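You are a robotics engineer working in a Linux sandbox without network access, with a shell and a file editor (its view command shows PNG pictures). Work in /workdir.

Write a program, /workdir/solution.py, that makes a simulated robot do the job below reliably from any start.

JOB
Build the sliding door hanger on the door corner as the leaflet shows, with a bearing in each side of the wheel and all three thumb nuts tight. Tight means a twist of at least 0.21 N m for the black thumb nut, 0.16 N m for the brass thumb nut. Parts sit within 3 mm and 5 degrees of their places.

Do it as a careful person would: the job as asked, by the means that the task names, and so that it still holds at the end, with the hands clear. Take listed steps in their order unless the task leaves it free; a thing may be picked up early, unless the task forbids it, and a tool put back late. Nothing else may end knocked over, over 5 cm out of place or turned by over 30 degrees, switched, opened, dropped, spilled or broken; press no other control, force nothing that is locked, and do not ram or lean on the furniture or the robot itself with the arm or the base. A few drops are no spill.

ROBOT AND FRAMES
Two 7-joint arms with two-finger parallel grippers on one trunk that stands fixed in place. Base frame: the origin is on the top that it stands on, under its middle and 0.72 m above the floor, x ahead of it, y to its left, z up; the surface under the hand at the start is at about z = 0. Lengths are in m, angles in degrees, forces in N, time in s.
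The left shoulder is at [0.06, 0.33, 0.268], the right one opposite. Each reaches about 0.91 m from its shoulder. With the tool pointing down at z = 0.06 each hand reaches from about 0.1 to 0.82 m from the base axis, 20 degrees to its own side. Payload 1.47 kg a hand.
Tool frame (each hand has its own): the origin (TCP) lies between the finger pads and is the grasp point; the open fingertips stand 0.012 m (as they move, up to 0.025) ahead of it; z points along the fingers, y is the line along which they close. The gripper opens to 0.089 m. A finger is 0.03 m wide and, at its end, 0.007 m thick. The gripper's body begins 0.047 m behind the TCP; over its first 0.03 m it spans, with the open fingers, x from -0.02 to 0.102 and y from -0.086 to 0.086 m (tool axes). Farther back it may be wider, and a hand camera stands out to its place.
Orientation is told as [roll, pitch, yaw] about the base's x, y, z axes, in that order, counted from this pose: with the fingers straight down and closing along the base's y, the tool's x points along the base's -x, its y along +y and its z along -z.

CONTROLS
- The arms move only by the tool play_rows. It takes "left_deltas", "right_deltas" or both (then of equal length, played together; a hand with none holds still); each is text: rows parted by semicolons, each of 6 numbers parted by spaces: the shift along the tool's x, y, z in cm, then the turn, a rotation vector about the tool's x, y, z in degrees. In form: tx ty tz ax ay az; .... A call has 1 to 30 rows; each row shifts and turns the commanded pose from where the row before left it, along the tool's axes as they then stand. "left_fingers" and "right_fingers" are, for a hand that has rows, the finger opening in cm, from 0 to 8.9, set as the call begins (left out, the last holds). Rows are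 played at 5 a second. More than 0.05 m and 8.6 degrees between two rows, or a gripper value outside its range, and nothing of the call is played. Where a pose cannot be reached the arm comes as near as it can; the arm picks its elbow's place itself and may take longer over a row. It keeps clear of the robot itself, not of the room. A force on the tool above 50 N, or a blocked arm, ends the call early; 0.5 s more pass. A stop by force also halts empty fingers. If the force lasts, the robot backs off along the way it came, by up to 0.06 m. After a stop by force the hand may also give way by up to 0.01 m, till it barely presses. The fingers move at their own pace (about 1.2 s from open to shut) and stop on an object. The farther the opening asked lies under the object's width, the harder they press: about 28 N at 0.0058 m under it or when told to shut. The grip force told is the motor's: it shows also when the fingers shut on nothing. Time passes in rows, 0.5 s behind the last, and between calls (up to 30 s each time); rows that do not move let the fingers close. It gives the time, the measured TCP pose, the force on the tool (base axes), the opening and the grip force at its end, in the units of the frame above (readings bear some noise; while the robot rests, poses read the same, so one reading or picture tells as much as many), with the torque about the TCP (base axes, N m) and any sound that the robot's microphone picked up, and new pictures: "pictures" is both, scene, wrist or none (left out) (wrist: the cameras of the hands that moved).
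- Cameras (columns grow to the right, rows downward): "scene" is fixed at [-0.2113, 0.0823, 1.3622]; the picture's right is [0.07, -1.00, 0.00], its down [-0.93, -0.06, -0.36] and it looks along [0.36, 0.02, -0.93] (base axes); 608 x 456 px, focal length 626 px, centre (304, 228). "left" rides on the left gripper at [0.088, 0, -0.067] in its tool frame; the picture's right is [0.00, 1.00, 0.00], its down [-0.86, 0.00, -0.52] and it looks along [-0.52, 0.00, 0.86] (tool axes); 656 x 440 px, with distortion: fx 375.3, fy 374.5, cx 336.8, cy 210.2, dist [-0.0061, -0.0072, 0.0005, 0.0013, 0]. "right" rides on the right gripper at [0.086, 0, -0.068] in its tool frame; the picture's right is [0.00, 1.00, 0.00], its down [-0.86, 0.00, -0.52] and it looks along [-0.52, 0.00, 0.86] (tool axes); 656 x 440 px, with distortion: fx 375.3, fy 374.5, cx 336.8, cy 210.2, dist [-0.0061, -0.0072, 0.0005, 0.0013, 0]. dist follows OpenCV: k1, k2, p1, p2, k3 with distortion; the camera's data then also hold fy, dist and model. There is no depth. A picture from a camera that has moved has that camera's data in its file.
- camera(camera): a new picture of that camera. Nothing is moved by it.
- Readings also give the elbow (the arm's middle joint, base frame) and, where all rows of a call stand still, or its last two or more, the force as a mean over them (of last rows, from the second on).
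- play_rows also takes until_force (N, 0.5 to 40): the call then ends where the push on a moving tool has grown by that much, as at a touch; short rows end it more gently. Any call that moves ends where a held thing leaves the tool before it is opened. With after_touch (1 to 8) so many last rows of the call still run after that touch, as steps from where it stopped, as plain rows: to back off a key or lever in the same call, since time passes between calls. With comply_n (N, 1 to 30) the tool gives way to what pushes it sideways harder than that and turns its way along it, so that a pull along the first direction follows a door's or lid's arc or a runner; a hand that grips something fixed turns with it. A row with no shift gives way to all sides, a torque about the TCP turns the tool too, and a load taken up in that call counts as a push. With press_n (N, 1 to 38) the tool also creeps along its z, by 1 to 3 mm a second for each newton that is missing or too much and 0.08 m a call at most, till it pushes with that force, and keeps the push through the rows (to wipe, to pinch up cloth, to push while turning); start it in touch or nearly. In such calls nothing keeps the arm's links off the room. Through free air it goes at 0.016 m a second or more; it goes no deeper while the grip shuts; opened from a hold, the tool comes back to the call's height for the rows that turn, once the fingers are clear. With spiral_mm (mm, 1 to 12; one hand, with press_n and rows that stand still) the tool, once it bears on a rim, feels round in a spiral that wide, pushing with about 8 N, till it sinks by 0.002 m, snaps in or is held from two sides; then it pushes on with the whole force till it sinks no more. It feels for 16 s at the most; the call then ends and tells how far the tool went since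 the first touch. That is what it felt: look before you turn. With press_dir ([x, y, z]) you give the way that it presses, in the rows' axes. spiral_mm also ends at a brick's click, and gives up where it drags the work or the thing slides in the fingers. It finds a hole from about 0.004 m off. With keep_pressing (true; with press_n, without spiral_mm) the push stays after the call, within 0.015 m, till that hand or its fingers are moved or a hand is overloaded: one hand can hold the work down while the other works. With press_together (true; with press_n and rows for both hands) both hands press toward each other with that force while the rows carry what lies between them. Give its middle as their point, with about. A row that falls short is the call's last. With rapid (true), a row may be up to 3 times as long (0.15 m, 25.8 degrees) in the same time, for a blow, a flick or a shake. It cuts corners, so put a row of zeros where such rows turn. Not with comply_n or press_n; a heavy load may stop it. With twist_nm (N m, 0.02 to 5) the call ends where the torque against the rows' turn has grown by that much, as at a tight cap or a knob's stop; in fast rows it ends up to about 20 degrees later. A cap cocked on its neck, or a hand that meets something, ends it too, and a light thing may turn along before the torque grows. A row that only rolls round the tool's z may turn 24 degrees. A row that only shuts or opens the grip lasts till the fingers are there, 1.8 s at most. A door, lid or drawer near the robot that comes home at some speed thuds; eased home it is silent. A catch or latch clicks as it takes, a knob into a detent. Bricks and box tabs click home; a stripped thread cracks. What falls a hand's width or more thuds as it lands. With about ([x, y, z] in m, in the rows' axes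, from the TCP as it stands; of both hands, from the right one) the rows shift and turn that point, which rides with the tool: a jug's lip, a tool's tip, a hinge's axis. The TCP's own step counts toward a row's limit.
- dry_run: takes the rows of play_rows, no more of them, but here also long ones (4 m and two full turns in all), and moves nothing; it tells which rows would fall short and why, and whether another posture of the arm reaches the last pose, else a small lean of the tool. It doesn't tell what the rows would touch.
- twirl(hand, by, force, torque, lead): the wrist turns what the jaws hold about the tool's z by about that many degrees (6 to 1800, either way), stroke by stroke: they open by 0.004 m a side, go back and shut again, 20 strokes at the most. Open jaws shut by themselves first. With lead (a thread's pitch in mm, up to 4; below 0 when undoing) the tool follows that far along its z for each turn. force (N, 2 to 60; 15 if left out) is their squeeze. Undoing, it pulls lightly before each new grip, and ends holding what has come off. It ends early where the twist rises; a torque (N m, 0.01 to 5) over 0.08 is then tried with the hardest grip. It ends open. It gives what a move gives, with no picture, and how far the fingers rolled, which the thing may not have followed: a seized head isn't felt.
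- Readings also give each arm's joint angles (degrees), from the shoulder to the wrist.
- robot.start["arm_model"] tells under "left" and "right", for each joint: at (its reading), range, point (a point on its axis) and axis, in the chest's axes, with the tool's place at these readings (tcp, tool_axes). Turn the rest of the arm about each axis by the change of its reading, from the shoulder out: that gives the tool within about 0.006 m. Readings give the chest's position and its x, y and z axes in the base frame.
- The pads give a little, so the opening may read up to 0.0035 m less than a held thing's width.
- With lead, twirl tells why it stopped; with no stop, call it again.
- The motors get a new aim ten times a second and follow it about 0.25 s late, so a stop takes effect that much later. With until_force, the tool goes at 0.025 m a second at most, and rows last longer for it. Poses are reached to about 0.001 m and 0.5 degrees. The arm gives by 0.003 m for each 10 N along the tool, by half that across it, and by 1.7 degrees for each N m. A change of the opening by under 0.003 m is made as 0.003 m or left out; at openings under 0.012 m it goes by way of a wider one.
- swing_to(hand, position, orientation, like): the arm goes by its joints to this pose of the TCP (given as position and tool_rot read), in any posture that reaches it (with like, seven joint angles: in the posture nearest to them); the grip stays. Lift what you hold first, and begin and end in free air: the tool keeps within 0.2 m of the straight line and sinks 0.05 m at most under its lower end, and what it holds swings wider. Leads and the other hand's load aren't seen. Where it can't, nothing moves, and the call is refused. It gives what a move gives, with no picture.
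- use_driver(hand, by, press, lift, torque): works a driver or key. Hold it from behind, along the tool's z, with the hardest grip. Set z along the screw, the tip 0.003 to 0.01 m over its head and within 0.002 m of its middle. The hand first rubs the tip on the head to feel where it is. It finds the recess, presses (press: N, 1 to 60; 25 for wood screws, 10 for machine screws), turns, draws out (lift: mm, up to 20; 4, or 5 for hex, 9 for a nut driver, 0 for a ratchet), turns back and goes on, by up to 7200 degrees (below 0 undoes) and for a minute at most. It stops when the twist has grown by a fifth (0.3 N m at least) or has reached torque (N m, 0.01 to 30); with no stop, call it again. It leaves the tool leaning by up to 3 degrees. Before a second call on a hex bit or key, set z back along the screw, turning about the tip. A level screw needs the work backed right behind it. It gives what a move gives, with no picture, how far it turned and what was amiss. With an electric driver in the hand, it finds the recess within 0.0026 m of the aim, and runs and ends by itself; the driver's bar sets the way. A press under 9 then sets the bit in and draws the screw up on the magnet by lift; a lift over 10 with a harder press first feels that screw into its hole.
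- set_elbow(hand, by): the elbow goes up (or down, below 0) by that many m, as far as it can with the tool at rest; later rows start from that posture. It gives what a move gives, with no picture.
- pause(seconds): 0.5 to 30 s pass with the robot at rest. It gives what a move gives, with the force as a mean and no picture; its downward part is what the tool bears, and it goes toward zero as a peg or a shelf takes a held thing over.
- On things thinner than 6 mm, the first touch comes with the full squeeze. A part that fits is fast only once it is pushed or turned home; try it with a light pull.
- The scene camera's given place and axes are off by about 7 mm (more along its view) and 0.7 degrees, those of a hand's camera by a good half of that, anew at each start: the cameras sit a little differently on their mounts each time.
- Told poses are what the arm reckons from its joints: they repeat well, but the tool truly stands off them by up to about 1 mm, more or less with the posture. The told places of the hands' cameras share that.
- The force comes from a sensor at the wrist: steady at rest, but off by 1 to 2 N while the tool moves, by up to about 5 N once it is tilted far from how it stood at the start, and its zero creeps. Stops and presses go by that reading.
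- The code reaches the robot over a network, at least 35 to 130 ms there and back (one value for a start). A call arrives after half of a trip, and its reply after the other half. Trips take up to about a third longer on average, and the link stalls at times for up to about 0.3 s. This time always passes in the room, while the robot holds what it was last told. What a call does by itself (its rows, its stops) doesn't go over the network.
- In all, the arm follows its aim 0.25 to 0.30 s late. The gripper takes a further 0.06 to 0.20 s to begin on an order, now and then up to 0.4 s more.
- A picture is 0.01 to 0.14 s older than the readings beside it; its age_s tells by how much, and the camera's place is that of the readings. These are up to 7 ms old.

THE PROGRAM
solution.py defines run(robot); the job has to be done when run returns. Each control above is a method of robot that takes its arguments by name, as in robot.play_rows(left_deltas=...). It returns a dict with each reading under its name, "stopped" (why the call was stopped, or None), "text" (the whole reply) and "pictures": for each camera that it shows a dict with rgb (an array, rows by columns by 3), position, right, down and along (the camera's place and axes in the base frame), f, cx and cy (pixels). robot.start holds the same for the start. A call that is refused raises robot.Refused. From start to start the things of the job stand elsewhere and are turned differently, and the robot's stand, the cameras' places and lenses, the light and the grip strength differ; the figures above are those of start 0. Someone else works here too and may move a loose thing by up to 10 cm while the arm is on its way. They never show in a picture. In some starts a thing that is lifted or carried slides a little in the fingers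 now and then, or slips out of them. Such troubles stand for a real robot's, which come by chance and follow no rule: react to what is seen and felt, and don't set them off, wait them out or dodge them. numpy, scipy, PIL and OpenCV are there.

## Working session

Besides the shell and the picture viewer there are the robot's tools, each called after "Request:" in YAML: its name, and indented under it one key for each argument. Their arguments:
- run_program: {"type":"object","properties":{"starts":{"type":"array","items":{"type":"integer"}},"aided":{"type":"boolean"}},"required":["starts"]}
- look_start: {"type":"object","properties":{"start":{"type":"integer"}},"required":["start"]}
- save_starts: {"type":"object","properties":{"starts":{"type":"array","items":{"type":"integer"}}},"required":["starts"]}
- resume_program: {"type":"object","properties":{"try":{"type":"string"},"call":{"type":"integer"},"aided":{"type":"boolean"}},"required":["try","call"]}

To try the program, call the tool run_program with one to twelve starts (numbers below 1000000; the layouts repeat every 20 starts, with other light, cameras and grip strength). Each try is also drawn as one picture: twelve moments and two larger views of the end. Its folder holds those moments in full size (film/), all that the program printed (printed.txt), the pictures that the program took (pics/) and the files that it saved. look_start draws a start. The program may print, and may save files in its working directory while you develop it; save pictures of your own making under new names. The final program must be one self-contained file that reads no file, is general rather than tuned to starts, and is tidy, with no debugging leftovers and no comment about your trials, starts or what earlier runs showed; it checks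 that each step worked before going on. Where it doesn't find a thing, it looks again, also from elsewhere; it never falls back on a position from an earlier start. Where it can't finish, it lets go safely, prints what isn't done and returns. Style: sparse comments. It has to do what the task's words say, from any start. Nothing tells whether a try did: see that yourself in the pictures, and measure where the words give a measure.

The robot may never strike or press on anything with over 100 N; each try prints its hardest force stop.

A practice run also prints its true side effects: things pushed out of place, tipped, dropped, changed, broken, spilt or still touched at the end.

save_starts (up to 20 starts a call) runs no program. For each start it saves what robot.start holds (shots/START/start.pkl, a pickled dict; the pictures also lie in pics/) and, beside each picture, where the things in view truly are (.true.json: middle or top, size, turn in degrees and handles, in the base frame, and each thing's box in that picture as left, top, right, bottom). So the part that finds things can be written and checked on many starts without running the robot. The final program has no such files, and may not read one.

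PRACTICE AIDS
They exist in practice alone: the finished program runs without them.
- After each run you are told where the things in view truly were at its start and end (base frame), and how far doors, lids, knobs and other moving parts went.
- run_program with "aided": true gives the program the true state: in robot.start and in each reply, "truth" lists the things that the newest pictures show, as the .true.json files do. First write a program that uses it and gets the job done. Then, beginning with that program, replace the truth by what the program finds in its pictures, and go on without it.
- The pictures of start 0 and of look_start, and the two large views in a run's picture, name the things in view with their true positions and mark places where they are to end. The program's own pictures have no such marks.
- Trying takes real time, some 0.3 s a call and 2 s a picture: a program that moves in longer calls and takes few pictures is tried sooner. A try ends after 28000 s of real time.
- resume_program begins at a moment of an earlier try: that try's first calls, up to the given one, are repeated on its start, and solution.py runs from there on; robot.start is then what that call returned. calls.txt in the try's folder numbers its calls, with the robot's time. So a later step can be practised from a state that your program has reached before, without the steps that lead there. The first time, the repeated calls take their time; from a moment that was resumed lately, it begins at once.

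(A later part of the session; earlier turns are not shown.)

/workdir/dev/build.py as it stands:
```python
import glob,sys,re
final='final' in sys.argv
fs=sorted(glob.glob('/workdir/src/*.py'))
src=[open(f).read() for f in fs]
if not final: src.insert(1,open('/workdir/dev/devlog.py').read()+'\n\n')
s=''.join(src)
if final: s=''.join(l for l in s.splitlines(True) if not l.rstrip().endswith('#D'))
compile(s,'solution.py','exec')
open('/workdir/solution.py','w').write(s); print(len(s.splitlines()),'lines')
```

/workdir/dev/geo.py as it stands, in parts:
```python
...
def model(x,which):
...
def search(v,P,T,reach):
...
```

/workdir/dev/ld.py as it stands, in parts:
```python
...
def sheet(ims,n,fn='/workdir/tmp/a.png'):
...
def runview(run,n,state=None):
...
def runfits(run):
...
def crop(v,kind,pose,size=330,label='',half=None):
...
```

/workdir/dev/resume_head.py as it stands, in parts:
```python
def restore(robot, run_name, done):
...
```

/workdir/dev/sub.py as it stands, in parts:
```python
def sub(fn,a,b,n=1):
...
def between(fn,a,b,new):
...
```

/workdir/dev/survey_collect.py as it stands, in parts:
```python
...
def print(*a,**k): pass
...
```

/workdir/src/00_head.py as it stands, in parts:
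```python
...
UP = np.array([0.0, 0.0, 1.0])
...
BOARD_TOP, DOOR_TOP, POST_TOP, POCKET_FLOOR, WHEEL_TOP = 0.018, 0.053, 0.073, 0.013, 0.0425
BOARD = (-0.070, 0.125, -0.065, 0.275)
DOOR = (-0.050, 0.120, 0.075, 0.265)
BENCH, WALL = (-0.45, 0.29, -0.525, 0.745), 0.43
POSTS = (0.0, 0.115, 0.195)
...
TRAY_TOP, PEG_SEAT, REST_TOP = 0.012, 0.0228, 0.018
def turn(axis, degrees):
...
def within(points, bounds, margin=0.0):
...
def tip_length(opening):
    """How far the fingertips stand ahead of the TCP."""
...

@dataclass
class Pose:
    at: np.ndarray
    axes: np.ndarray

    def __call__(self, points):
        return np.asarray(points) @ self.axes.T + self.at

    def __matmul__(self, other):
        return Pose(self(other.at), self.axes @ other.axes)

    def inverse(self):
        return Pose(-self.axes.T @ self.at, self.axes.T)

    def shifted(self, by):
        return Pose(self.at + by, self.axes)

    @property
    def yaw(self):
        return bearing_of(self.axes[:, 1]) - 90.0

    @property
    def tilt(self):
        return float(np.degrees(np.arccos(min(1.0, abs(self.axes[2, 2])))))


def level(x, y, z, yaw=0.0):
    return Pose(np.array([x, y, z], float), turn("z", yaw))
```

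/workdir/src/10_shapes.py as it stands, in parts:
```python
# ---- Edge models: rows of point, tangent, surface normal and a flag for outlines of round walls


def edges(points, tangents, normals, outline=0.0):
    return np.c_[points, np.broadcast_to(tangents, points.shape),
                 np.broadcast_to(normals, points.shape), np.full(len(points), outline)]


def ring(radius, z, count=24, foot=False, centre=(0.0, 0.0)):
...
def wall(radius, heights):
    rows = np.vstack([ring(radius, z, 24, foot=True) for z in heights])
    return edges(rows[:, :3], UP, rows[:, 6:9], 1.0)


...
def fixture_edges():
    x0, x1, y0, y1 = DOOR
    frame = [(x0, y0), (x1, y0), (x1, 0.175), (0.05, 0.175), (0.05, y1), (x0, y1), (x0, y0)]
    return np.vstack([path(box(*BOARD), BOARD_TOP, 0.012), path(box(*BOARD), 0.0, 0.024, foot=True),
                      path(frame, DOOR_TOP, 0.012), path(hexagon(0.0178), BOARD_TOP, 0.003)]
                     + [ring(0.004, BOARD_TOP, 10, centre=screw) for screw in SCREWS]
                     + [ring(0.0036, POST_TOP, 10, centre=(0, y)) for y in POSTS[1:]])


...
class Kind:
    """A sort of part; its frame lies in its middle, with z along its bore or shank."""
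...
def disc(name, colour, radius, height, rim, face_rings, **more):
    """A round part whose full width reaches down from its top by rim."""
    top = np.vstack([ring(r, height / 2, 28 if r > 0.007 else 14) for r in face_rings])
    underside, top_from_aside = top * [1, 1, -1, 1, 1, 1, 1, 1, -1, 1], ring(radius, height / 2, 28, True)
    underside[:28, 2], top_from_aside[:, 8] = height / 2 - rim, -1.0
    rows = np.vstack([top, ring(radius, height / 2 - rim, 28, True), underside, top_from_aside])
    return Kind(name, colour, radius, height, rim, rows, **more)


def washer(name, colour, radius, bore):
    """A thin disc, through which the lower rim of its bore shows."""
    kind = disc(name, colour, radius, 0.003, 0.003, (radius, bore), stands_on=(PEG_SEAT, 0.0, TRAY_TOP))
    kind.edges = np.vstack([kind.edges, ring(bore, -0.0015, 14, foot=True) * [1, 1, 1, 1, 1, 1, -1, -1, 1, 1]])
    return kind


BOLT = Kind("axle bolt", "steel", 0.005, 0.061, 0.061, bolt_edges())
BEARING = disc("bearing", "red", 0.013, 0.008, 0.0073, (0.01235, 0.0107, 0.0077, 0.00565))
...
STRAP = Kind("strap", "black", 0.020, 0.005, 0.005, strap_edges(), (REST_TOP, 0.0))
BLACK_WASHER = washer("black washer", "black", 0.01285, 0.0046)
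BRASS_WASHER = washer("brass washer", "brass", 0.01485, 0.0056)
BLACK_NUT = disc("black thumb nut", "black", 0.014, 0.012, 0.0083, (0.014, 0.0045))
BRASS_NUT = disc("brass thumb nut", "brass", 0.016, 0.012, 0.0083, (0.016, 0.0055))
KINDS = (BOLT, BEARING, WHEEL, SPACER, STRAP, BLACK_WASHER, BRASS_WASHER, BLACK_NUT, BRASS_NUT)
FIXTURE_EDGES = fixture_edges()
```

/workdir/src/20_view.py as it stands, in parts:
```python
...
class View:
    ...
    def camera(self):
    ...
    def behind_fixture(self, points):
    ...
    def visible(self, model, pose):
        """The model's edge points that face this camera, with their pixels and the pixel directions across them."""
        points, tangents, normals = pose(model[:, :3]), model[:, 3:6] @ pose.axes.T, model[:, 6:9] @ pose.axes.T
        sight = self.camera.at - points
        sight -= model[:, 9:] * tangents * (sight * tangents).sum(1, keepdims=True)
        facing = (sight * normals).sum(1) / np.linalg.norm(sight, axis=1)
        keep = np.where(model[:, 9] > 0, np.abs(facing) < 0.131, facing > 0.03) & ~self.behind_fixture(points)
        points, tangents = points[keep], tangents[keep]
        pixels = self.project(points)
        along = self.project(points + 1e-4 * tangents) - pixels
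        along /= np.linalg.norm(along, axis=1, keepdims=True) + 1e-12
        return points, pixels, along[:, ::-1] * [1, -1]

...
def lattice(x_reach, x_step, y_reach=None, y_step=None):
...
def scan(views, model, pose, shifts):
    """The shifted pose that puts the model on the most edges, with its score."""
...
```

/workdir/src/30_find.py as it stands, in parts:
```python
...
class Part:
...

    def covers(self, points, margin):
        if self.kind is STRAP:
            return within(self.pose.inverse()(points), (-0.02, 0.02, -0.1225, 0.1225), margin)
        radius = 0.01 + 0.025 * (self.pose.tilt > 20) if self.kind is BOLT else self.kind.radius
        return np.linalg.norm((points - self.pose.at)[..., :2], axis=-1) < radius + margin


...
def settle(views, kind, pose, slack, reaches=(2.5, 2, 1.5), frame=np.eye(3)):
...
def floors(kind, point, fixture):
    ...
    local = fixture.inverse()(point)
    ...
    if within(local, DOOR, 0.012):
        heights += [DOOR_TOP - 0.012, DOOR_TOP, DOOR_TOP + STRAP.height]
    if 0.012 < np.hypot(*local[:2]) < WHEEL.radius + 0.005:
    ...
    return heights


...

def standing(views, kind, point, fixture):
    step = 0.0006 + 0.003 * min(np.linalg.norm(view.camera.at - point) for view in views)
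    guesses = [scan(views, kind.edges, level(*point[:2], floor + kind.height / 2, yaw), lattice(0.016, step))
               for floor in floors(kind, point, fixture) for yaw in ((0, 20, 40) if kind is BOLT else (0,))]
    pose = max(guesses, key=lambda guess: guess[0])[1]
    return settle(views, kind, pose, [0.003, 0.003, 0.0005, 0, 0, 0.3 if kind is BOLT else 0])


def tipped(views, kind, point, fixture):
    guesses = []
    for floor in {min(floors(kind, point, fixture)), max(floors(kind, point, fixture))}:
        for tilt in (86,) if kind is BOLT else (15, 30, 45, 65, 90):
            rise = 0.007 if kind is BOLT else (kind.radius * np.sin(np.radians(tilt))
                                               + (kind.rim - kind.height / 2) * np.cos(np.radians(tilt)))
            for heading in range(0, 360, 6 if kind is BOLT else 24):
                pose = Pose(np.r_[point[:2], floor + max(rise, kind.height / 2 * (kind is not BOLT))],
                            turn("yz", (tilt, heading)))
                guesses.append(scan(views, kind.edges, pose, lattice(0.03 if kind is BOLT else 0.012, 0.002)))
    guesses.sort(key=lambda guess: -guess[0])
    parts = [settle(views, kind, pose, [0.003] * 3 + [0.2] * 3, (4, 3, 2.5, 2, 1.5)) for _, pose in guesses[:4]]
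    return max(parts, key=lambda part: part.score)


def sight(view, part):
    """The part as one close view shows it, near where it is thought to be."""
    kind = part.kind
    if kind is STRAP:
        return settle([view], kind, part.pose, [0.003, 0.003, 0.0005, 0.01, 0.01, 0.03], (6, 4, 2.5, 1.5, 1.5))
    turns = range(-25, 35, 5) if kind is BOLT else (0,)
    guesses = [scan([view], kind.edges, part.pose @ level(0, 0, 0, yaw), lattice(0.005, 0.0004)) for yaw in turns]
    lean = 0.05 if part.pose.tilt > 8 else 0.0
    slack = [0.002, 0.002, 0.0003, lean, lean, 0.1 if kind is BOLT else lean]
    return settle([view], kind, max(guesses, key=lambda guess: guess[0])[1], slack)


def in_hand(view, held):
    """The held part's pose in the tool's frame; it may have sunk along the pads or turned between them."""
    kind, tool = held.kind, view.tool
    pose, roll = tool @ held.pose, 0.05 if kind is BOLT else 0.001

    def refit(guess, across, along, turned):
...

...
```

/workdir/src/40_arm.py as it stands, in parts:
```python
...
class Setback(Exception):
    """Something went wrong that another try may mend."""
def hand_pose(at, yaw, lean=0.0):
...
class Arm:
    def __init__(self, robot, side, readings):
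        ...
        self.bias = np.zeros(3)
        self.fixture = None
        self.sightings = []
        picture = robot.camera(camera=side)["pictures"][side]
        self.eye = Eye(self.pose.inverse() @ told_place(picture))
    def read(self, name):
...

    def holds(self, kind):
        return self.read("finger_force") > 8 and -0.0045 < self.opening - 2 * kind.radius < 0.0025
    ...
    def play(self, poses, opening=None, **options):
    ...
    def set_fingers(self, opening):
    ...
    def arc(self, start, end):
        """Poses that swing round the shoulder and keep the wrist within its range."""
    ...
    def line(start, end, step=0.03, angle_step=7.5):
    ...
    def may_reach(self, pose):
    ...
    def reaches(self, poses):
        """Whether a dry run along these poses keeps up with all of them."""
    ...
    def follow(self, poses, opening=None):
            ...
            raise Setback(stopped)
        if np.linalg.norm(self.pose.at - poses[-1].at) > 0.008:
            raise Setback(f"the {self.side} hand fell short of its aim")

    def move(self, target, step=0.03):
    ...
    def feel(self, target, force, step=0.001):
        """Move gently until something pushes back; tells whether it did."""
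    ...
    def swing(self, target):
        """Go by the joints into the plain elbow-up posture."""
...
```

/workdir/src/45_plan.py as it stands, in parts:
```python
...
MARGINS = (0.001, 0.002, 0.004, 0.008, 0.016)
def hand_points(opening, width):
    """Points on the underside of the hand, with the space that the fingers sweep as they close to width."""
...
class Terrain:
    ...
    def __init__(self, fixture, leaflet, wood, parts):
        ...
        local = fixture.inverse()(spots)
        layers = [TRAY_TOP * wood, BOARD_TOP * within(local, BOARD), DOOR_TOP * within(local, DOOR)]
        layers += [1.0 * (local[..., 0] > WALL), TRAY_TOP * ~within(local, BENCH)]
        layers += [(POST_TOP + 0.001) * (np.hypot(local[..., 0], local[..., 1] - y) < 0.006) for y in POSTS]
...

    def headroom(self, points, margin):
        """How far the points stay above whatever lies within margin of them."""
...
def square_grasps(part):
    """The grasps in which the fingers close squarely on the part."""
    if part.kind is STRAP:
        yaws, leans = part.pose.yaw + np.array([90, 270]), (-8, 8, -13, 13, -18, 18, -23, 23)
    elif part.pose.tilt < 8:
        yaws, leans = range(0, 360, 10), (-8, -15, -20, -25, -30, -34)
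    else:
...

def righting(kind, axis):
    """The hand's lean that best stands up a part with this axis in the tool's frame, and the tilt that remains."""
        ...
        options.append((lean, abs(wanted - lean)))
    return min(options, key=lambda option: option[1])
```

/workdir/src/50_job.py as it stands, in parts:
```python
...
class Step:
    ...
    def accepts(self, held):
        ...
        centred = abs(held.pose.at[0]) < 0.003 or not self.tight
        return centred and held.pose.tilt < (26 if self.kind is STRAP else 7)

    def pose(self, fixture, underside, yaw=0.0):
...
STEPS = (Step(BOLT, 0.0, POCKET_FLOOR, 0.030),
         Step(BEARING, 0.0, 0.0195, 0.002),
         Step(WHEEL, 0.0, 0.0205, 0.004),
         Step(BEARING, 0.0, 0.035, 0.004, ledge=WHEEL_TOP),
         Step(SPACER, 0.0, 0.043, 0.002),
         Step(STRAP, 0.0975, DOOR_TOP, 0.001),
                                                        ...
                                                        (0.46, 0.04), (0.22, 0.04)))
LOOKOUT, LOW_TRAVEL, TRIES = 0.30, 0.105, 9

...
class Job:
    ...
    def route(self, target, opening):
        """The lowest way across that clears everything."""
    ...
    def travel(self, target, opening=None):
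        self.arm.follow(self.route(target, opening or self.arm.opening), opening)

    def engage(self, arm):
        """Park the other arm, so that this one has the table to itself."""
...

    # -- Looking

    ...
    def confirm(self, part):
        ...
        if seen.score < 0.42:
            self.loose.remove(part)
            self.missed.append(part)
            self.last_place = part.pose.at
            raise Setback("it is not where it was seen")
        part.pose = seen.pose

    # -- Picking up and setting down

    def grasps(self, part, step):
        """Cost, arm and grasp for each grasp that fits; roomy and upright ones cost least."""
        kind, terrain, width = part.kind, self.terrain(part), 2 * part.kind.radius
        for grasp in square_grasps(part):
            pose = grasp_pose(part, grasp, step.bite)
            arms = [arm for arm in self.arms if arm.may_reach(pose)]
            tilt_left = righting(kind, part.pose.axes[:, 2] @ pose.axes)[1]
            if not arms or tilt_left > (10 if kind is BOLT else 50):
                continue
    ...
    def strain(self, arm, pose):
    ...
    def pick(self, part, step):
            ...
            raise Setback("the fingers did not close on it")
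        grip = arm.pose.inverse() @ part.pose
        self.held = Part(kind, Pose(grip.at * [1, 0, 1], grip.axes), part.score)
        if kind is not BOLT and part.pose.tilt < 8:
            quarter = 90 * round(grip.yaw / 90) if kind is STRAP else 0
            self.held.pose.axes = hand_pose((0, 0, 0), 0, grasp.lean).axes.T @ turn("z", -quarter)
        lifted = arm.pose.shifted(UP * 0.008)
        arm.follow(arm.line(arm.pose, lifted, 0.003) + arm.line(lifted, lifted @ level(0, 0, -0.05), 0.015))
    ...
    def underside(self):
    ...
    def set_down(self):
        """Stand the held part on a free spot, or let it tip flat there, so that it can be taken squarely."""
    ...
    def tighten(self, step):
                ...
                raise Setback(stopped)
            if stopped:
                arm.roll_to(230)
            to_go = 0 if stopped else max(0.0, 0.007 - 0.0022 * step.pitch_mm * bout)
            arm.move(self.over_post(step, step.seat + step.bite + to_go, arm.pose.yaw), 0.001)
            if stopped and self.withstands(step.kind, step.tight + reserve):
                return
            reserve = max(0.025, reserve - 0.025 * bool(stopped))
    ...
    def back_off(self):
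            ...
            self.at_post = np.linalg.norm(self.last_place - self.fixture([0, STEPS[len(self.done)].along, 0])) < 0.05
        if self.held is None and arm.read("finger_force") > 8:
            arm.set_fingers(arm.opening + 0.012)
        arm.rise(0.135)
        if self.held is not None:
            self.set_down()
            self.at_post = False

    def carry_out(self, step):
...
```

```bash
cd /workdir && grep " cmd " runs/027_start162/log.txt | awk '$1>=566 && $1<=600' | cut -c1-330; ls runs/027_start162/film; cat > tmp/x.py <<'E'
exec(open('/workdir/dev/ld.py').read())
run='027_start162'
ims=[]
for n,tag,kind,a,b in runfits(run):
    if n in (558,560,566,569,581,583,588,590):
        v=runview(run,n); ims.append(crop(v,kind,a,label='%d %s'%(n,tag)))
sheet(ims,4)
E
python tmp/x.py
```

```text
567 1172  cmd l play_rows {'left_deltas': 30} [0.3291 0.2356 0.1118] [-1.0, -2.7, -163.8] F [0.2, -0.1, -0.7] o 0.0282 27.0 j [6, -25, 14, 160, 9, 47, 28]  
568 1173  cmd l play_rows {'left_deltas': 5} [0.3049 0.2206 0.1118] [-1.3, -6.7, 178.7] F [0.3, 0.0, -0.4] o 0.0282 27.4 j [11, -25, 13, 160, 9, 52, 15]  
570 1174  cmd l play_rows {'left_deltas': 2} [0.3078 0.2200 0.1351] [-1.3, -6.7, 178.7] F [0.0, -0.1, -0.6] o 0.0282 26.8 j [11, -28, 13, 157, 8, 57, 15]  
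572 1179  cmd l play_rows {'left_deltas': 21} [0.4840 0.3997 0.1499] [0.1, -2.8, -179.9] F [0.1, -0.1, -0.1] o 0.0198 0.0000 j [-4, 0, -6, 130, 0, 53, -9] STOP heard: thud | stopped in row 15 (left hand): the held thing left the tool; the commanded pose is now the measured one
573 1184  cmd l play_rows {'left_deltas': 16, 'left_fingers': 8.9} [0.4800 0.3998 0.2503] [-0.1, 0.2, 89.5] F [0.1, -0.2, -0.2] o 0.0890 0.1000 j [0, -9, -9, 123, -1, 66, -99]  
575 1186  cmd l play_rows {'left_deltas': 6} [0.4798 0.3998 0.2498] [-0.3, 0.0, -170.6] F [0.1, -0.1, 0.0] o 0.0890 0.0000 j [-7, -9, -2, 123, -1, 66, 1]  
577 1188  cmd l play_rows {'left_deltas': 6} [0.4799 0.4003 0.2498] [-0.2, 0.2, -70.6] F [0.2, -0.1, -0.2] o 0.0890 0.1000 j [-14, -9, 4, 123, 0, 66, 100]  
580 1195  cmd l play_rows {'left_deltas': 17, 'left_fingers': 4.2} [0.4526 0.4150 0.1188] [0.1, -0.1, -170.2] F [0.1, -0.2, 0.1] o 0.0419 0.1000 j [-9, -3, -4, 140, 0, 43, -2]  
582 1197  cmd l play_rows {'left_deltas': 3} [0.4531 0.4149 0.0597] [0.2, 0.2, -169.7] F [0.2, 0.0, 0.1] o 0.0419 0.1000 j [-9, 5, -4, 143, 1, 32, -3]  
584 1198  cmd l play_rows {'left_deltas': 6} [0.4526 0.4150 0.0397] [0.2, 0.1, -170.2] F [0.0, -0.1, 0.2] o 0.0419 0.1000 j [-9, 8, -3, 143, 1, 28, -4]  
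585 1201  cmd l play_rows {'left_deltas': 8, 'until_force': 4} [0.4533 0.4152 0.0302] [0.2, 0.2, -170.2] F [0.1, 0.0, 0.1] o 0.0419 0.1000 j [-9, 10, -3, 143, 2, 27, -4]  
586 1203  cmd l play_rows {'left_deltas': 2, 'left_fingers': 2.0} [0.4531 0.4152 0.0301] [0.1, 0.2, -169.6] F [0.1, 0.0, 0.1] o 0.0275 27.8 j [-9, 10, -3, 143, 2, 27, -3]  
587 1205  cmd l play_rows {'left_deltas': 8} [0.4527 0.4150 0.0877] [0.0, -0.1, -169.7] F [0.3, 0.0, -0.6] o 0.0275 27.4 j [-8, 1, -4, 142, 0, 37, -2]  
589 1209  cmd l play_rows {'left_deltas': 12} [0.2991 0.2216 0.1199] [0.1, 0.1, 179.7] F [0.3, 0.0, -0.5] o 0.0275 27.3 j [12, -34, 14, 166, 10, 48, 16]  
591 1212  cmd l play_rows {'left_deltas': 13} [0.3006 0.2219 0.1075] [0.1, 0.1, -179.8] F [0.1, -0.2, -0.4] o 0.0275 27.2 j [12, -32, 14, 167, 11, 45, 16]  
592 1215  cmd l play_rows {'left_deltas': 12, 'until_force': 3} [0.3007 0.2203 0.0976] [0.1, 0.1, -179.8] F [0.2, -0.1, -0.4] o 0.0275 27.1 j [12, -30, 15, 168, 11, 42, 17]  
593 1237  cmd l twirl {'by': 800, 'lead': 1.25, 'torque': 0.08} [0.3002 0.2203 0.0946] [-0.1, -0.2, 129.9] F [-0.1, -0.3, -0.2] o 0.0176 28.4 j [34, -29, -11, 168, -8, 41, -19] STOP fingers rolled: 230.0 | strokes: 2 | stopped: the grip shut on nothing
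594 1238  cmd l play_rows {'left_deltas': 2, 'left_fingers': 2.96} [0.3002 0.2203 0.0946] [-0.1, -0.2, 129.9] F [0.0, -0.2, -0.2] o 0.0294 0.0000 j [34, -29, -11, 168, -8, 41, -19]  
595 1240  cmd l play_rows {'left_deltas': 3} [0.3002 0.2208 0.1355] [-0.1, -0.2, 129.9] F [0.0, -0.2, -0.3] o 0.0294 0.0000 j [34, -36, -10, 164, -8, 52, -20]  
596 1243  cmd l play_rows {'left_deltas': 10, 'left_fingers': 4.2} [0.3002 0.2200 0.1432] [-0.2, 0.1, 180.0] F [0.0, -0.1, -0.4] o 0.0416 0.0000 j [24, -36, 2, 164, 1, 53, 24]  
597 1249  cmd l play_rows {'left_deltas': 26, 'until_force': 6} [0.2998 0.2200 0.0937] [0.3, 0.0, 180.0] F [0.1, -0.3, -0.2] o 0.0416 0.1000 j [23, -29, 1, 168, 1, 40, 24]  
598 1250  cmd l play_rows {'left_deltas': 2, 'left_fingers': 2.0} [0.3002 0.2199 0.0947] [0.2, 0.1, 180.0] F [0.4, 0.0, 2.4] o 0.0195 0.1000 j [23, -29, 1, 168, 1, 40, 24]  
599 1252  cmd l play_rows {'left_deltas': 3} [0.2998 0.2207 0.1344] [0.3, 0.0, 180.0] F [0.0, -0.1, -0.3] o 0.0195 0.0000 j [23, -36, 1, 165, 1, 51, 23]  
600 1257  cmd l play_rows {'left_deltas': 20, 'left_fingers': 8.9} [0.3004 0.2207 0.2503] [0.0, 0.1, 55.7] F [-0.1, -0.1, -0.3] o 0.0890 0.1000 j [53, -47, -22, 149, -16, 77, -83]  
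00_0s.png
01_34s.png
02_105s.png
03_168s.png
04_237s.png
05_330s.png
06_507s.png
07_773s.png
08_969s.png
09_1139s.png
10_1406s.png
11_1635s.png
```

View /workdir/tmp/a.png

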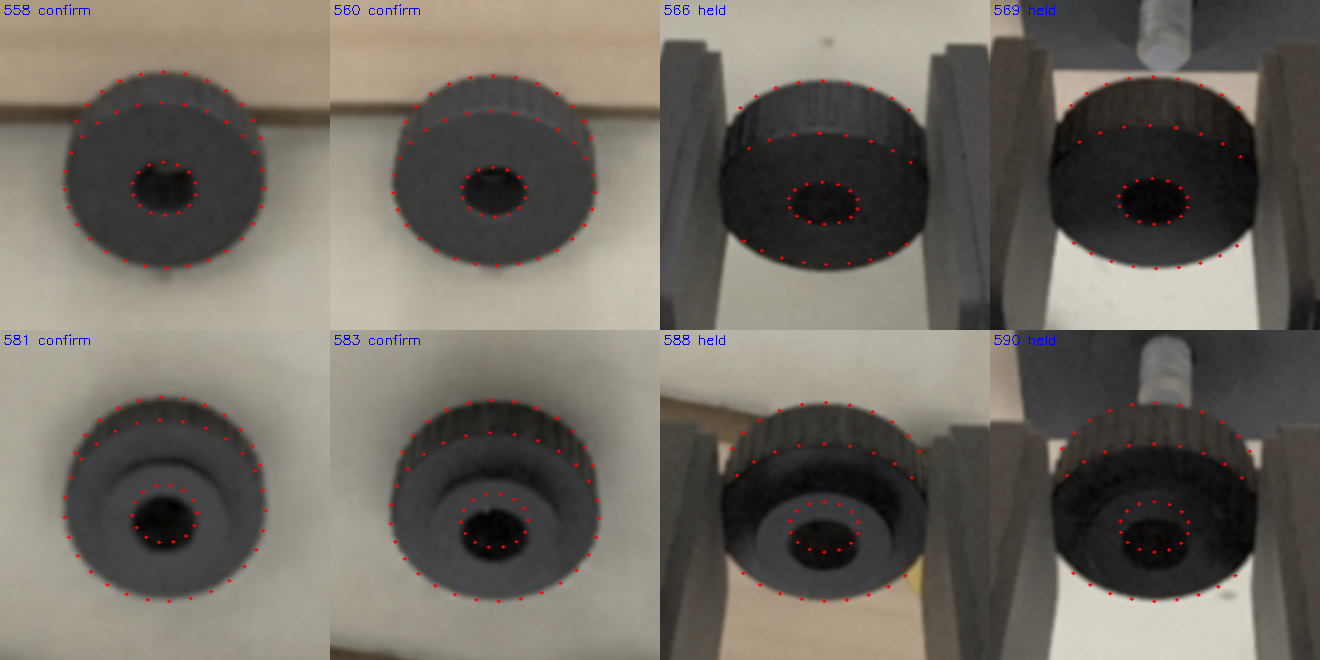

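```bash
cd /workdir && cp -r src src_bak_027 && cat dev/sub.py && cat > tmp/e.py <<'E'
exec(open('/workdir/dev/sub.py').read())
# shapes
sub('0','''DOOR = (-0.050, 0.120, 0.075, 0.265)
''','''DOOR, PANEL, PANEL_TOP = (-0.050, 0.120, 0.075, 0.265), (0.050, 0.120, 0.175, 0.265), 0.041
''')
sub('1','''    x0, x1, y0, y1 = DOOR
    frame = [(x0, y0), (x1, y0), (x1, 0.175), (0.05, 0.175), (0.05, y1), (x0, y1), (x0, y0)]
''','''    (x0, x1, y0, y1), (inner_x, _, inner_y, _) = DOOR, PANEL
    frame = [(x0, y0), (x1, y0), (x1, inner_y), (inner_x, inner_y), (inner_x, y1), (x0, y1), (x0, y0)]
''')
sub('1','''BOLT = Kind("axle bolt"''','''def thumb_nut(colour, radius, bore, collar):
    """A knurled head with a collar under it."""
    kind = disc(f"{colour} thumb nut", colour, radius, 0.012, 0.0083, (radius, bore))
    kind.edges = np.vstack([kind.edges, ring(collar, -0.006, 18) * [1, 1, 1, 1, 1, 1, 1, 1, -1, 1]])
    return kind


BOLT = Kind("axle bolt"''')
sub('1','''def washer(name, colour, radius, bore):''','''def washer(colour, radius, bore):''')
sub('1','''    kind = disc(name, colour, radius, 0.003, 0.003, (radius, bore), stands_on=(PEG_SEAT, 0.0, TRAY_TOP))''',
'''    kind = disc(f"{colour} washer", colour, radius, 0.003, 0.003, (radius, bore), stands_on=(PEG_SEAT, 0.0, TRAY_TOP))''')
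between('1','BLACK_WASHER = washer(','KINDS = (','''BLACK_WASHER, BRASS_WASHER = washer("black", 0.01285, 0.0046), washer("brass", 0.01485, 0.0056)
NUTS = BLACK_NUT, BRASS_NUT = thumb_nut("black", 0.014, 0.0045, 0.0087), thumb_nut("brass", 0.016, 0.0055, 0.0105)
''')
E
python tmp/e.py; sed -n 92,125p src/10_shapes.py
```

```text
def sub(fn,a,b,n=1):
    fn='/workdir/src/'+{'0':'00_head','1':'10_shapes','2':'20_view','3':'30_find','4':'40_arm','45':'45_plan','5':'50_job'}[fn]+'.py'
    s=open(fn).read(); assert a in s,(fn,a); open(fn,'w').write(s.replace(a,b) if n==0 else s.replace(a,b,n))
def between(fn,a,b,new):
    fn='/workdir/src/'+{'0':'00_head','1':'10_shapes','2':'20_view','3':'30_find','4':'40_arm','45':'45_plan','5':'50_job'}[fn]+'.py'
    s=open(fn).read(); i=s.index(a); j=s.index(b,i+1); open(fn,'w').write(s[:i]+new+s[j:])


def washer(colour, radius, bore):
    """A thin disc, through which the lower rim of its bore shows."""
    kind = disc(f"{colour} washer", colour, radius, 0.003, 0.003, (radius, bore), stands_on=(PEG_SEAT, 0.0, TRAY_TOP))
    kind.edges = np.vstack([kind.edges, ring(bore, -0.0015, 14, foot=True) * [1, 1, 1, 1, 1, 1, -1, -1, 1, 1]])
    return kind


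def thumb_nut(colour, radius, bore, collar):
    """A knurled head with a collar under it."""
    kind = disc(f"{colour} thumb nut", colour, radius, 0.012, 0.0083, (radius, bore))
    kind.edges = np.vstack([kind.edges, ring(collar, -0.006, 18) * [1, 1, 1, 1, 1, 1, 1, 1, -1, 1]])
    return kind


BOLT = Kind("axle bolt", "steel", 0.005, 0.061, 0.061, bolt_edges())
BEARING = disc("bearing", "red", 0.013, 0.008, 0.0073, (0.01235, 0.0107, 0.0077, 0.00565))
WHEEL = disc("wheel", "black", 0.029, 0.022, 0.0205, (0.0286, 0.0142))
SPACER = disc("spacer", "steel", 0.009, 0.010, 0.009, (0.0086, 0.0056))
STRAP = Kind("strap", "black", 0.020, 0.005, 0.005, strap_edges(), (REST_TOP, 0.0))
BLACK_WASHER, BRASS_WASHER = washer("black", 0.01285, 0.0046), washer("brass", 0.01485, 0.0056)
NUTS = BLACK_NUT, BRASS_NUT = thumb_nut("black", 0.014, 0.0045, 0.0087), thumb_nut("brass", 0.016, 0.0055, 0.0105)
KINDS = (BOLT, BEARING, WHEEL, SPACER, STRAP, BLACK_WASHER, BRASS_WASHER, BLACK_NUT, BRASS_NUT)
FIXTURE_EDGES = fixture_edges()
```

```bash
cd /workdir && cat > tmp/e.py <<'E'
exec(open('/workdir/dev/sub.py').read())
sub('1','''# ---- Edge models: rows of point, tangent, surface normal and a flag for outlines of round walls
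''','''# ---- Edge models: rows of point, tangent, surface normal and a flag

OUTLINE, FROM_BELOW = 1.0, -1.0  # edges that show only as a round wall's outline, or only with the underside
''')
sub('1','''def edges(points, tangents, normals, outline=0.0):''','''def edges(points, tangents, normals, flag=0.0):''')
sub('1','''np.full(len(points), outline)]''','''np.full(len(points), flag)]''')
sub('1','''rows[:, 6:9], 1.0)''','''rows[:, 6:9], OUTLINE)''')
sub('1','''    underside[:28, 2], top_from_aside[:, 8] = height / 2 - rim, -1.0''','''    underside[:28, 2], top_from_aside[:, 9] = height / 2 - rim, FROM_BELOW''')
sub('2','''        sight = self.camera.at - points
        sight -= model[:, 9:] * tangents * (sight * tangents).sum(1, keepdims=True)
        facing = (sight * normals).sum(1) / np.linalg.norm(sight, axis=1)
        keep = np.where(model[:, 9] > 0, np.abs(facing) < 0.131, facing > 0.03) & ~self.behind_fixture(points)
''','''        sight, is_outline = self.camera.at - points, model[:, 9] == OUTLINE
        keep = ((model[:, 9] != FROM_BELOW) | (sight @ pose.axes[:, 2] < 0)) & ~self.behind_fixture(points)
        sight -= is_outline[:, None] * tangents * (sight * tangents).sum(1, keepdims=True)
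        facing = (sight * normals).sum(1) / np.linalg.norm(sight, axis=1)
        keep &= np.where(is_outline, np.abs(facing) < 0.131, facing > 0.03)
''')
E
python tmp/e.py; cat > tmp/x.py <<'E'
exec(open('/workdir/dev/ld.py').read())
import os
for run in sorted(os.listdir('/workdir/runs')):
    if not run.startswith(('027','021')): continue
    out=[]
    for n,tag,kind,a,b in runfits(run):
        if tag=='confirm' and kind in NUTS and a.tilt<8:
            v=runview(run,n)
            fl=min((0,TRAY_TOP,BOARD_TOP,DOOR_TOP),key=lambda h:abs(h+0.006-b.at[2]))
            p=Pose(np.r_[b.at[:2],fl+0.006],b.axes)
            s1=sight(v,Part(kind,p,0)); s2=sight(v,Part(kind,Pose(p.at,p.axes@turn('x',180)),0))
            out.append('%s%d %.2f/%.2f'%(kind.name[1],n,s1.score,s2.score))
    print(run,' '.join(out))
E
python tmp/x.py
```

```text
021_start148 l271 0.73/0.41 l273 0.75/0.39 l297 0.73/0.41 l299 0.73/0.28 r323 0.72/0.41 r325 0.72/0.36
021_start149 
021_start150 l290 0.74/0.44 l292 0.74/0.40 l316 0.75/0.49 l318 0.73/0.45 r342 0.78/0.42 r344 0.78/0.40 r360 0.75/0.39 r362 0.76/0.35
021_start151 l289 0.77/0.47 l291 0.74/0.42 l320 0.75/0.45 l322 0.73/0.45 l337 0.75/0.37 l339 0.72/0.32 r363 0.79/0.46 r365 0.79/0.38
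021_start152 l277 0.76/0.44 l279 0.75/0.35 l303 0.74/0.43 l305 0.73/0.34 r333 0.70/0.38 r335 0.64/0.41
021_start153 l426 0.74/0.45 l428 0.75/0.38 l454 0.71/0.44 l456 0.75/0.46 r485 0.73/0.38 r487 0.71/0.39 r502 0.75/0.43 r504 0.76/0.40
021_start155 l258 0.79/0.46 l260 0.80/0.43 l284 0.74/0.42 l286 0.77/0.38 r311 0.75/0.48 r313 0.72/0.43
021_start156 l321 0.76/0.40 l323 0.76/0.45 l352 0.73/0.40 l354 0.79/0.49 r380 0.82/0.47 r382 0.85/0.40
021_start157 
021_start159 
027_start148 l266 0.77/0.46 l268 0.76/0.39 l292 0.73/0.28 l294 0.73/0.43 r318 0.72/0.44 r320 0.72/0.37 r335 0.76/0.37 r337 0.79/0.35
027_start152 
027_start157 l281 0.74/0.41 l283 0.73/0.35 l308 0.77/0.46 l310 0.77/0.38 r334 0.77/0.40 r336 0.80/0.31
027_start160 l271 0.76/0.44 l273 0.77/0.39 l300 0.78/0.36 l302 0.50/0.00 r329 0.73/0.44 r331 0.80/0.40
027_start161 
027_start162 l278 0.79/0.46 l280 0.79/0.42 l336 0.77/0.42 l338 0.77/0.41 l581 0.54/0.70 l583 0.46/0.64
027_start163 l268 0.83/0.45 l270 0.73/0.39 l285 0.74/0.42 l287 0.78/0.42 l311 0.76/0.43 l313 0.76/0.40 r337 0.73/0.44 r339 0.82/0.40
027_start164 l270 0.73/0.46 l272 0.01/0.01 l282 0.77/0.45 l284 0.74/0.37 l314 0.80/0.46 l316 0.72/0.37 l331 0.75/0.41 l333 0.78/0.41 r368 0.78/0.48 r370 0.80/0.40
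```

```bash
cd /workdir && cat > tmp/e.py <<'E'
exec(open('/workdir/dev/sub.py').read())
# find
between('3','''    @property
    def floor(self):''','''    def covers(''','''    @property
    def floor(self):
        """The height of what it rests on."""
        low = self.pose(self.kind.edges[:, :3])[:, 2].min()
        if self.kind is STRAP:
            low = self.pose.at[2] - STRAP.height / 2 - STRAP.radius * abs(self.pose.axes[2, 0])
        tops = (TRAY_TOP, BOARD_TOP, PANEL_TOP, DOOR_TOP, DOOR_TOP + STRAP.height)
        return max([0.0, low] + [top for top in tops if top < low + 0.002])

    def turned_over(self):
        """The pose in which a nut's head shows the same outline, with the collar on the other side."""
        offset = (self.kind.height - self.kind.rim) * (self.pose.tilt > 8)
        return self.pose @ Pose(UP * offset, turn("x", 180))

''')
sub('3','''        heights += [DOOR_TOP - 0.012, DOOR_TOP, DOOR_TOP + STRAP.height]''','''        heights += [PANEL_TOP, DOOR_TOP, DOOR_TOP + STRAP.height]''')
between('3','def standing(','def in_hand(','''def standing(views, kind, point, fixture):
    step = 0.0006 + 0.003 * min(np.linalg.norm(view.camera.at - point) for view in views)
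    turns = [turn("z", yaw) for yaw in ((0, 20, 40) if kind is BOLT else (0,))] + [turn("x", 180)] * (kind in NUTS)
    guesses = [scan(views, kind.edges, Pose(np.r_[point[:2], floor + kind.height / 2], axes), lattice(0.016, step))
               for floor in floors(kind, point, fixture) for axes in turns]
    pose = max(guesses, key=lambda guess: guess[0])[1]
    return settle(views, kind, pose, [0.003, 0.003, 0.0005, 0, 0, 0.3 if kind is BOLT else 0])


def tipped(views, kind, point, fixture):
    tilts = (86,) if kind is BOLT else (15, 30, 45, 65, 90) + (115, 135, 155) * (kind in NUTS)
    guesses = []
    for floor in {min(floors(kind, point, fixture)), max(floors(kind, point, fixture))}:
        for tilt in tilts:
            for heading in range(0, 360, 6 if kind is BOLT else 24):
                axes = turn("yz", (tilt, heading))
                rise = 0.007 if kind is BOLT else -(kind.edges[:, :3] @ axes[2]).min()
                guesses.append(scan(views, kind.edges, Pose(np.r_[point[:2], floor + rise], axes),
                                    lattice(0.03 if kind is BOLT else 0.012, 0.002)))
    guesses.sort(key=lambda guess: -guess[0])
    parts = [settle(views, kind, pose, [0.003] * 3 + [0.2] * 3, (4, 3, 2.5, 2, 1.5)) for _, pose in guesses[:5]]
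    return max(parts, key=lambda part: part.score)


def sight(view, part):
    """The part as one close view shows it, near where it is thought to be."""
    kind, lean = part.kind, 0.05 if part.pose.tilt > 8 else 0.0
    if kind is STRAP:
        return settle([view], kind, part.pose, [0.003, 0.003, 0.0005, 0.01, 0.01, 0.03], (6, 4, 2.5, 1.5, 1.5))

    def best_of(poses):
        guesses = [scan([view], kind.edges, pose, lattice(0.005, 0.0004)) for pose in poses]
        slack = [0.002, 0.002, 0.0003, lean, lean, 0.1 if kind is BOLT else lean]
        return settle([view], kind, max(guesses, key=lambda guess: guess[0])[1], slack)
    seen = best_of([part.pose @ level(0, 0, 0, yaw) for yaw in (range(-25, 35, 5) if kind is BOLT else (0,))])
    other = best_of([part.turned_over()]) if kind in NUTS else seen
    return other if other.score > seen.score + 0.06 else seen


''')
# plan
sub('45','''BOARD_TOP * within(local, BOARD), DOOR_TOP * within(local, DOOR)]
''','''BOARD_TOP * within(local, BOARD)]
        layers += [np.where(within(local, PANEL), PANEL_TOP, DOOR_TOP * within(local, DOOR))]
''')
between('45','''    def headroom(''','''@dataclass
class Grasp''','''    def cells(self, points):
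        cells = np.round((points[..., :2] - self.map.corner) / self.map.cell).astype(int)
        return tuple(np.moveaxis(np.clip(cells, 0, np.array(self.heights.shape) - 1), -1, 0))

    def headroom(self, points, margin):
        """How far the points stay above whatever lies within margin of them."""
        if margin not in self.grown:
            size = 2 * int(margin / self.map.cell) + 1
            self.grown[margin] = cv2.dilate(self.heights, cv2.getStructuringElement(cv2.MORPH_ELLIPSE, (size, size)))
        return np.min(points[:, 2] - self.grown[margin][self.cells(points)])

    def leeway(self, points):
        """The widest margin that the points keep from everything, 0 if they touch something."""
        return max([0.0] + [margin for margin in MARGINS if self.headroom(points, margin) > -0.0001])

    def room(self, points, height):
        """How far each point lies from whatever rises above this height."""
        distances = cv2.distanceTransform((self.heights <= height).astype(np.uint8), cv2.DIST_L2, 5)
        return distances[self.cells(points)] * self.map.cell

    def free_spots(self, clearance):
        """Places on the bare table in front of the robot."""
        spots = self.spots[::10, ::10]
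        return spots[within(spots, (0.17, 0.50, -0.50, 0.50)) & (self.room(spots, 0.0) > clearance)]

    def way_out(self, part):
        """The short slide that brings a part farthest from everything."""
        slides = 0.035 * ring(1.0, 0.0)[:, :3]
        swept = part.pose(part.kind.edges[:, :3]) + slides[:, None, None] * np.array([0.3, 0.6, 1.0])[:, None, None]
        return slides[self.room(swept, part.floor + 0.003).min(2).sum(1).argmax()]


''')
sub('45','''    if part.kind is STRAP:
        yaws, leans = part.pose.yaw + np.array([90, 270]), (-8, 8, -13, 13, -18, 18, -23, 23)
''','''    if part.kind is STRAP:
        yaws = part.pose.yaw + np.array([90, 270]) if abs(part.pose.axes[2, 0]) < 0.2 else ()
        leans = (-8, 8, -13, 13, -18, 18, -23, 23)
''')
between('45','''def righting(''','''    return min(options, key=lambda option: option[1])''','''def squared(kind, grip):
    """A part's pose in the tool's frame once the pads have shut on it."""
    pitch, _, yaw = Rotation.from_matrix(grip.axes).as_euler("YXZ", degrees=True)
    return Pose(grip.at * [1, 0, 1], turn("YZ", (pitch, 90 * round(yaw / 90) if kind is STRAP else yaw)))


def righting(kind, axis):
    """The hand's lean that best stands up a part with this axis in the tool's frame, and the tilt that remains."""
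    options = []
    for side in (1,) if kind in (BOLT, *NUTS) else (1, -1):
        wanted = np.degrees(np.arctan2(side * axis[0], -side * axis[2]))
        lean = np.clip(wanted, -34, 60 if kind is BOLT or wanted > 110 else 45)
        options.append((lean, abs(wanted - lean)))
''')
# arm
sub('4','''    def holds(self, kind):''','''    @property
    def is_contorted(self):
        joints = self.read("joint angles")
        return max(abs(joints[2]), abs(joints[4])) > 70 or joints[5] < 0

    def holds(self, kind):''')
# job
sub('5','''LOOKOUT, LOW_TRAVEL, TRIES = 0.30, 0.105, 9''','''LOOKOUT, LOW_TRAVEL, TRIES = 0.30, 0.105, 16''')
sub('5','''        return centred and held.pose.tilt < (26 if self.kind is STRAP else 7)''','''        return centred and held.pose.axes[2, 2] < 0 and held.pose.tilt < (26 if self.kind is STRAP else 7)''')
between('5','''    def engage(''','''    # -- Looking''','''    def park(self):
        """Take the arm aside, into its plain posture."""
        arm = self.arm
        arm.play(self.route(arm.parking, arm.opening) if self.wood is not None else arm.arc(arm.pose, arm.parking))
        arm.swing(arm.parking)

    def engage(self, arm):
        """Park the other arm, so that this one has the table to itself."""
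        if self.arm not in (arm, None):
            self.park()
        self.arm = arm

''')
sub('5','''            raise Setback("it is not where it was seen")
        part.pose = seen.pose
''','''            raise Setback("it is not where it was seen")
        believed, part.pose = part.pose, seen.pose
        if believed.axes[:, 2] @ seen.pose.axes[:, 2] < 0:
            raise Setback("it lies the other way up")
''')
sub('5','''        kind, terrain, width = part.kind, self.terrain(part), 2 * part.kind.radius
''','''        kind, terrain, width = part.kind, self.terrain(part), 2 * part.kind.radius
        tilt_allowed = 10 if kind is BOLT else 96 if part.pose.axes[2, 2] < -0.3 else 50
''')
sub('5','''tilt_left > (10 if kind is BOLT else 50):''','''tilt_left > tilt_allowed:''')
sub('5','''        self.loose.remove(part)
        raise Setback("no hand can get at it")
''','''        self.drag_clear(part)
        raise Setback("no hand could grip it where it lay")

    def drag_clear(self, part):
        """Press on a part that is hemmed in, and slide it into the open."""
        terrain, fingers, top = self.terrain(part), hand_points(0.0, 0.0), 2 * part.pose.at[2] - part.floor
        slide, options = terrain.way_out(part), []
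        self.loose.remove(part)
        for yaw in range(0, 360, 15):
            pose = hand_pose(np.r_[part.pose.at[:2], top + tip_length(0.0)], yaw)
            leeway = min(terrain.leeway(pose.shifted(share * slide)(fingers)) for share in (0, 0.5, 1))
            options += [(0.06 / leeway + self.strain(arm, pose) + 5000 * abs(pose.axes[:, 0] @ slide), arm, pose)
                        for arm in self.arms if leeway and arm.may_reach(pose)]
        for _, arm, pose in sorted(options, key=lambda option: option[0])[:8]:
            self.engage(arm)
            above = pose.shifted(UP * 0.008)
            if arm.reaches(self.route(above, 0.0) + [pose.shifted(slide)]):
                self.last_place = part.pose.at + slide
                self.travel(above, 0.0)
                if arm.feel(pose.shifted(UP * (part.floor - top)), 3):
                    arm.play(arm.line(arm.pose, arm.pose.shifted(slide), 0.002), press_n=7)
                return
''')
sub('5','''self.route(target, opening or self.arm.opening), opening)''','''self.route(target, self.arm.opening if opening is None else opening), opening)''')
sub('5','''        grip = arm.pose.inverse() @ part.pose
        self.held = Part(kind, Pose(grip.at * [1, 0, 1], grip.axes), part.score)
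        if kind is not BOLT and part.pose.tilt < 8:
            quarter = 90 * round(grip.yaw / 90) if kind is STRAP else 0
            self.held.pose.axes = hand_pose((0, 0, 0), 0, grasp.lean).axes.T @ turn("z", -quarter)
''','''        self.held = Part(kind, squared(kind, arm.pose.inverse() @ part.pose), part.score)
''')
sub('5','''        if self.held is None and arm.read("finger_force") > 8:
            arm.set_fingers(arm.opening + 0.012)
        arm.rise(0.135)
        if self.held is not None:
            self.set_down()
            self.at_post = False
''','''        if self.held is None and arm.read("finger_force") > 8 and arm.opening > 0.003:
            arm.set_fingers(arm.opening + 0.012)
        arm.rise(0.135)
        if self.held is not None:
            self.set_down()
            self.at_post = False
        if arm.is_contorted:
            self.park()
''')
E
python tmp/e.py; python dev/build.py; grep " cmd " runs/027_start1{48,57,60,63,64}/log.txt | python3 -c "
import sys,re
import numpy as np
J=np.array([eval(re.search(r' j (\[.*?\])',l).group(1)) for l in sys.stdin])
print(J.min(0),J.max(0)); print(np.percentile(abs(J),[90,99],axis=0))"
```

```text
1684 lines
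[-115  -64  -45   59  -32   20 -146] [ 80  57 126 174  61 102 135]
[[ 42.    40.    38.   165.    20.    75.    89.  ]
 [ 80.    59.    87.82 173.47  47.    94.   134.47]]
```

```bash
cd /workdir && cat > tmp/e.py <<'E'
exec(open('/workdir/dev/sub.py').read())
sub('4','''        joints = self.read("joint angles")
        return max(abs(joints[2]), abs(joints[4])) > 70 or joints[5] < 0
''','''        *_, forearm_roll, wrist_bend, _ = self.read("joint angles")
        return self.fell_short or abs(forearm_roll) > 70 or wrist_bend < 0
''')
sub('4','''        self.fixture = None
        self.sightings = []
''','''        self.fixture, self.fell_short = None, False
        self.sightings = []
''')
sub('4','''> 0.008:
            raise Setback(f"the''','''> 0.008:
            self.fell_short = True
            raise Setback(f"the''')
sub('4','''        if stopped:
            raise Setback(stopped)

    @property
    def parking''','''        if stopped:
            raise Setback(stopped)
        self.fell_short = False

    @property
    def parking''')
E
python tmp/e.py; grep -n "SETBACK" runs/027_start161/log.txt | head -2 | cut -c1-100; grep " cmd " runs/027_start161/log.txt | awk '$1>=174 && $1<=177' | cut -c1-200
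cat > tmp/b3.py <<'E'
def run(robot):
    job=restore(robot,0,0)
    kind=STEPS[len(job.done)].kind
    job.loose=[p for p in job.loose if p.kind is not kind]
    job.last_place=job.arm.pose.at*[1,1,0]
    job.carry_out(STEPS[len(job.done)])
E
python dev/resume.py 027_start161 5 tmp/b3.py
```

```text
171:175 302 SETBACK strap stopped in row 5 (right hand): the held thing left the tool; the commanded
177:182 313 SETBACK strap no hand can get at it
175 302  cmd r play_rows {'right_deltas': 9} [0.3145 0.0461 0.1104] [-0.1, 0.2, -92.1] F [-0.7, -0.1, 0.0] o 0.0316 0.0000 j [33, 7, 23, 130, -4, 43, -29] STOP stopped in row 5 (right hand): the held 
176 303  cmd r play_rows {'right_deltas': 2} [0.3143 0.0455 0.1354] [0.1, 0.2, -92.2] F [-0.4, -0.2, -0.4] o 0.0316 0.1000 j [33, 4, 23, 129, -2, 47, -30]  
177 309  cmd r play_rows {'right_deltas': 21, 'right_fingers': 8.9} [0.3150 0.0470 0.2500] [-0.1, 0.0, 136.0] F [-0.3, -0.3, 0.0] o 0.0887 0.1000 j [31, -4, 24, 117, 2, 66, 99]  
1686 lines
resume at call 164
```

Request:
resume_program:
  try: "027_start161"
  call: 175
  aided: true

```text
start 161: the program ran to its end; ended at 405 s after 50 calls; force stops 0; side effects: none; picture: runs/028_start161/film.png
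truly, at the start (base frame, m): axle bolt middle [0.193, -0.139, 0.03], turned 144.0 degrees; ball bearing middle [0.374, -0.34, 0.004], turned -151.0 degrees; ball bearing middle [0.337, -0.24, 0.004], turned -112.0 degrees; grooved wheel middle [0.472, -0.255, 0.011], turned -102.0 degrees; steel spacer middle [0.405, -0.252, 0.005], turned 67.0 degrees; hanger strap middle [0.217, 0.048, 0.021], turned -94.0 degrees; black washer middle [0.36, 0.39, 0.024], turned -90.0 degrees; black washer middle [0.36, 0.33, 0.024], turned -90.0 degrees; brass washer middle [0.36, 0.27, 0.024], turned -90.0 degrees; black thumb nut middle [0.228, 0.348, 0.006], turned 165.0 degrees; black thumb nut middle [0.554, 0.413, 0.006], turned 154.0 degrees; brass thumb nut middle [0.294, 0.19, 0.006], turned -159.0 degrees; washer board middle [0.4, 0.33, 0.014], turned -90.0 degrees; leaflet middle [0.673, 0.104, 0.133], turned -93.0 degrees; strap rest middle [0.217, 0.047, 0.009], turned -94.0 degrees
truly, at the end (base frame, m): axle bolt middle [0.4, -0.075, 0.044], turned 90.0 degrees; grooved wheel middle [0.4, -0.075, 0.031], turned -112.0 degrees; hanger strap middle [0.401, 0.023, 0.056], turned -90.0 degrees; black washer middle [0.36, 0.39, 0.024], turned -90.0 degrees; black washer middle [0.36, 0.33, 0.024], turned -90.0 degrees; brass washer middle [0.36, 0.27, 0.024], turned -90.0 degrees; black thumb nut middle [0.228, 0.348, 0.006], turned 165.0 degrees; black thumb nut middle [0.554, 0.413, 0.006], turned 154.0 degrees; brass thumb nut middle [0.294, 0.19, 0.006], turned -159.0 degrees; strap rest middle [0.217, 0.047, 0.009], turned -94.0 degrees; leaflet middle [0.673, 0.104, 0.133], turned -93.0 degrees; washer board middle [0.4, 0.33, 0.014], turned -90.0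 degrees; tape measure middle [0.73, 0.5, 0.033], turned -101.0 degrees
strap: no hand could grip it where it lay
strap: no hand could grip it where it lay
```

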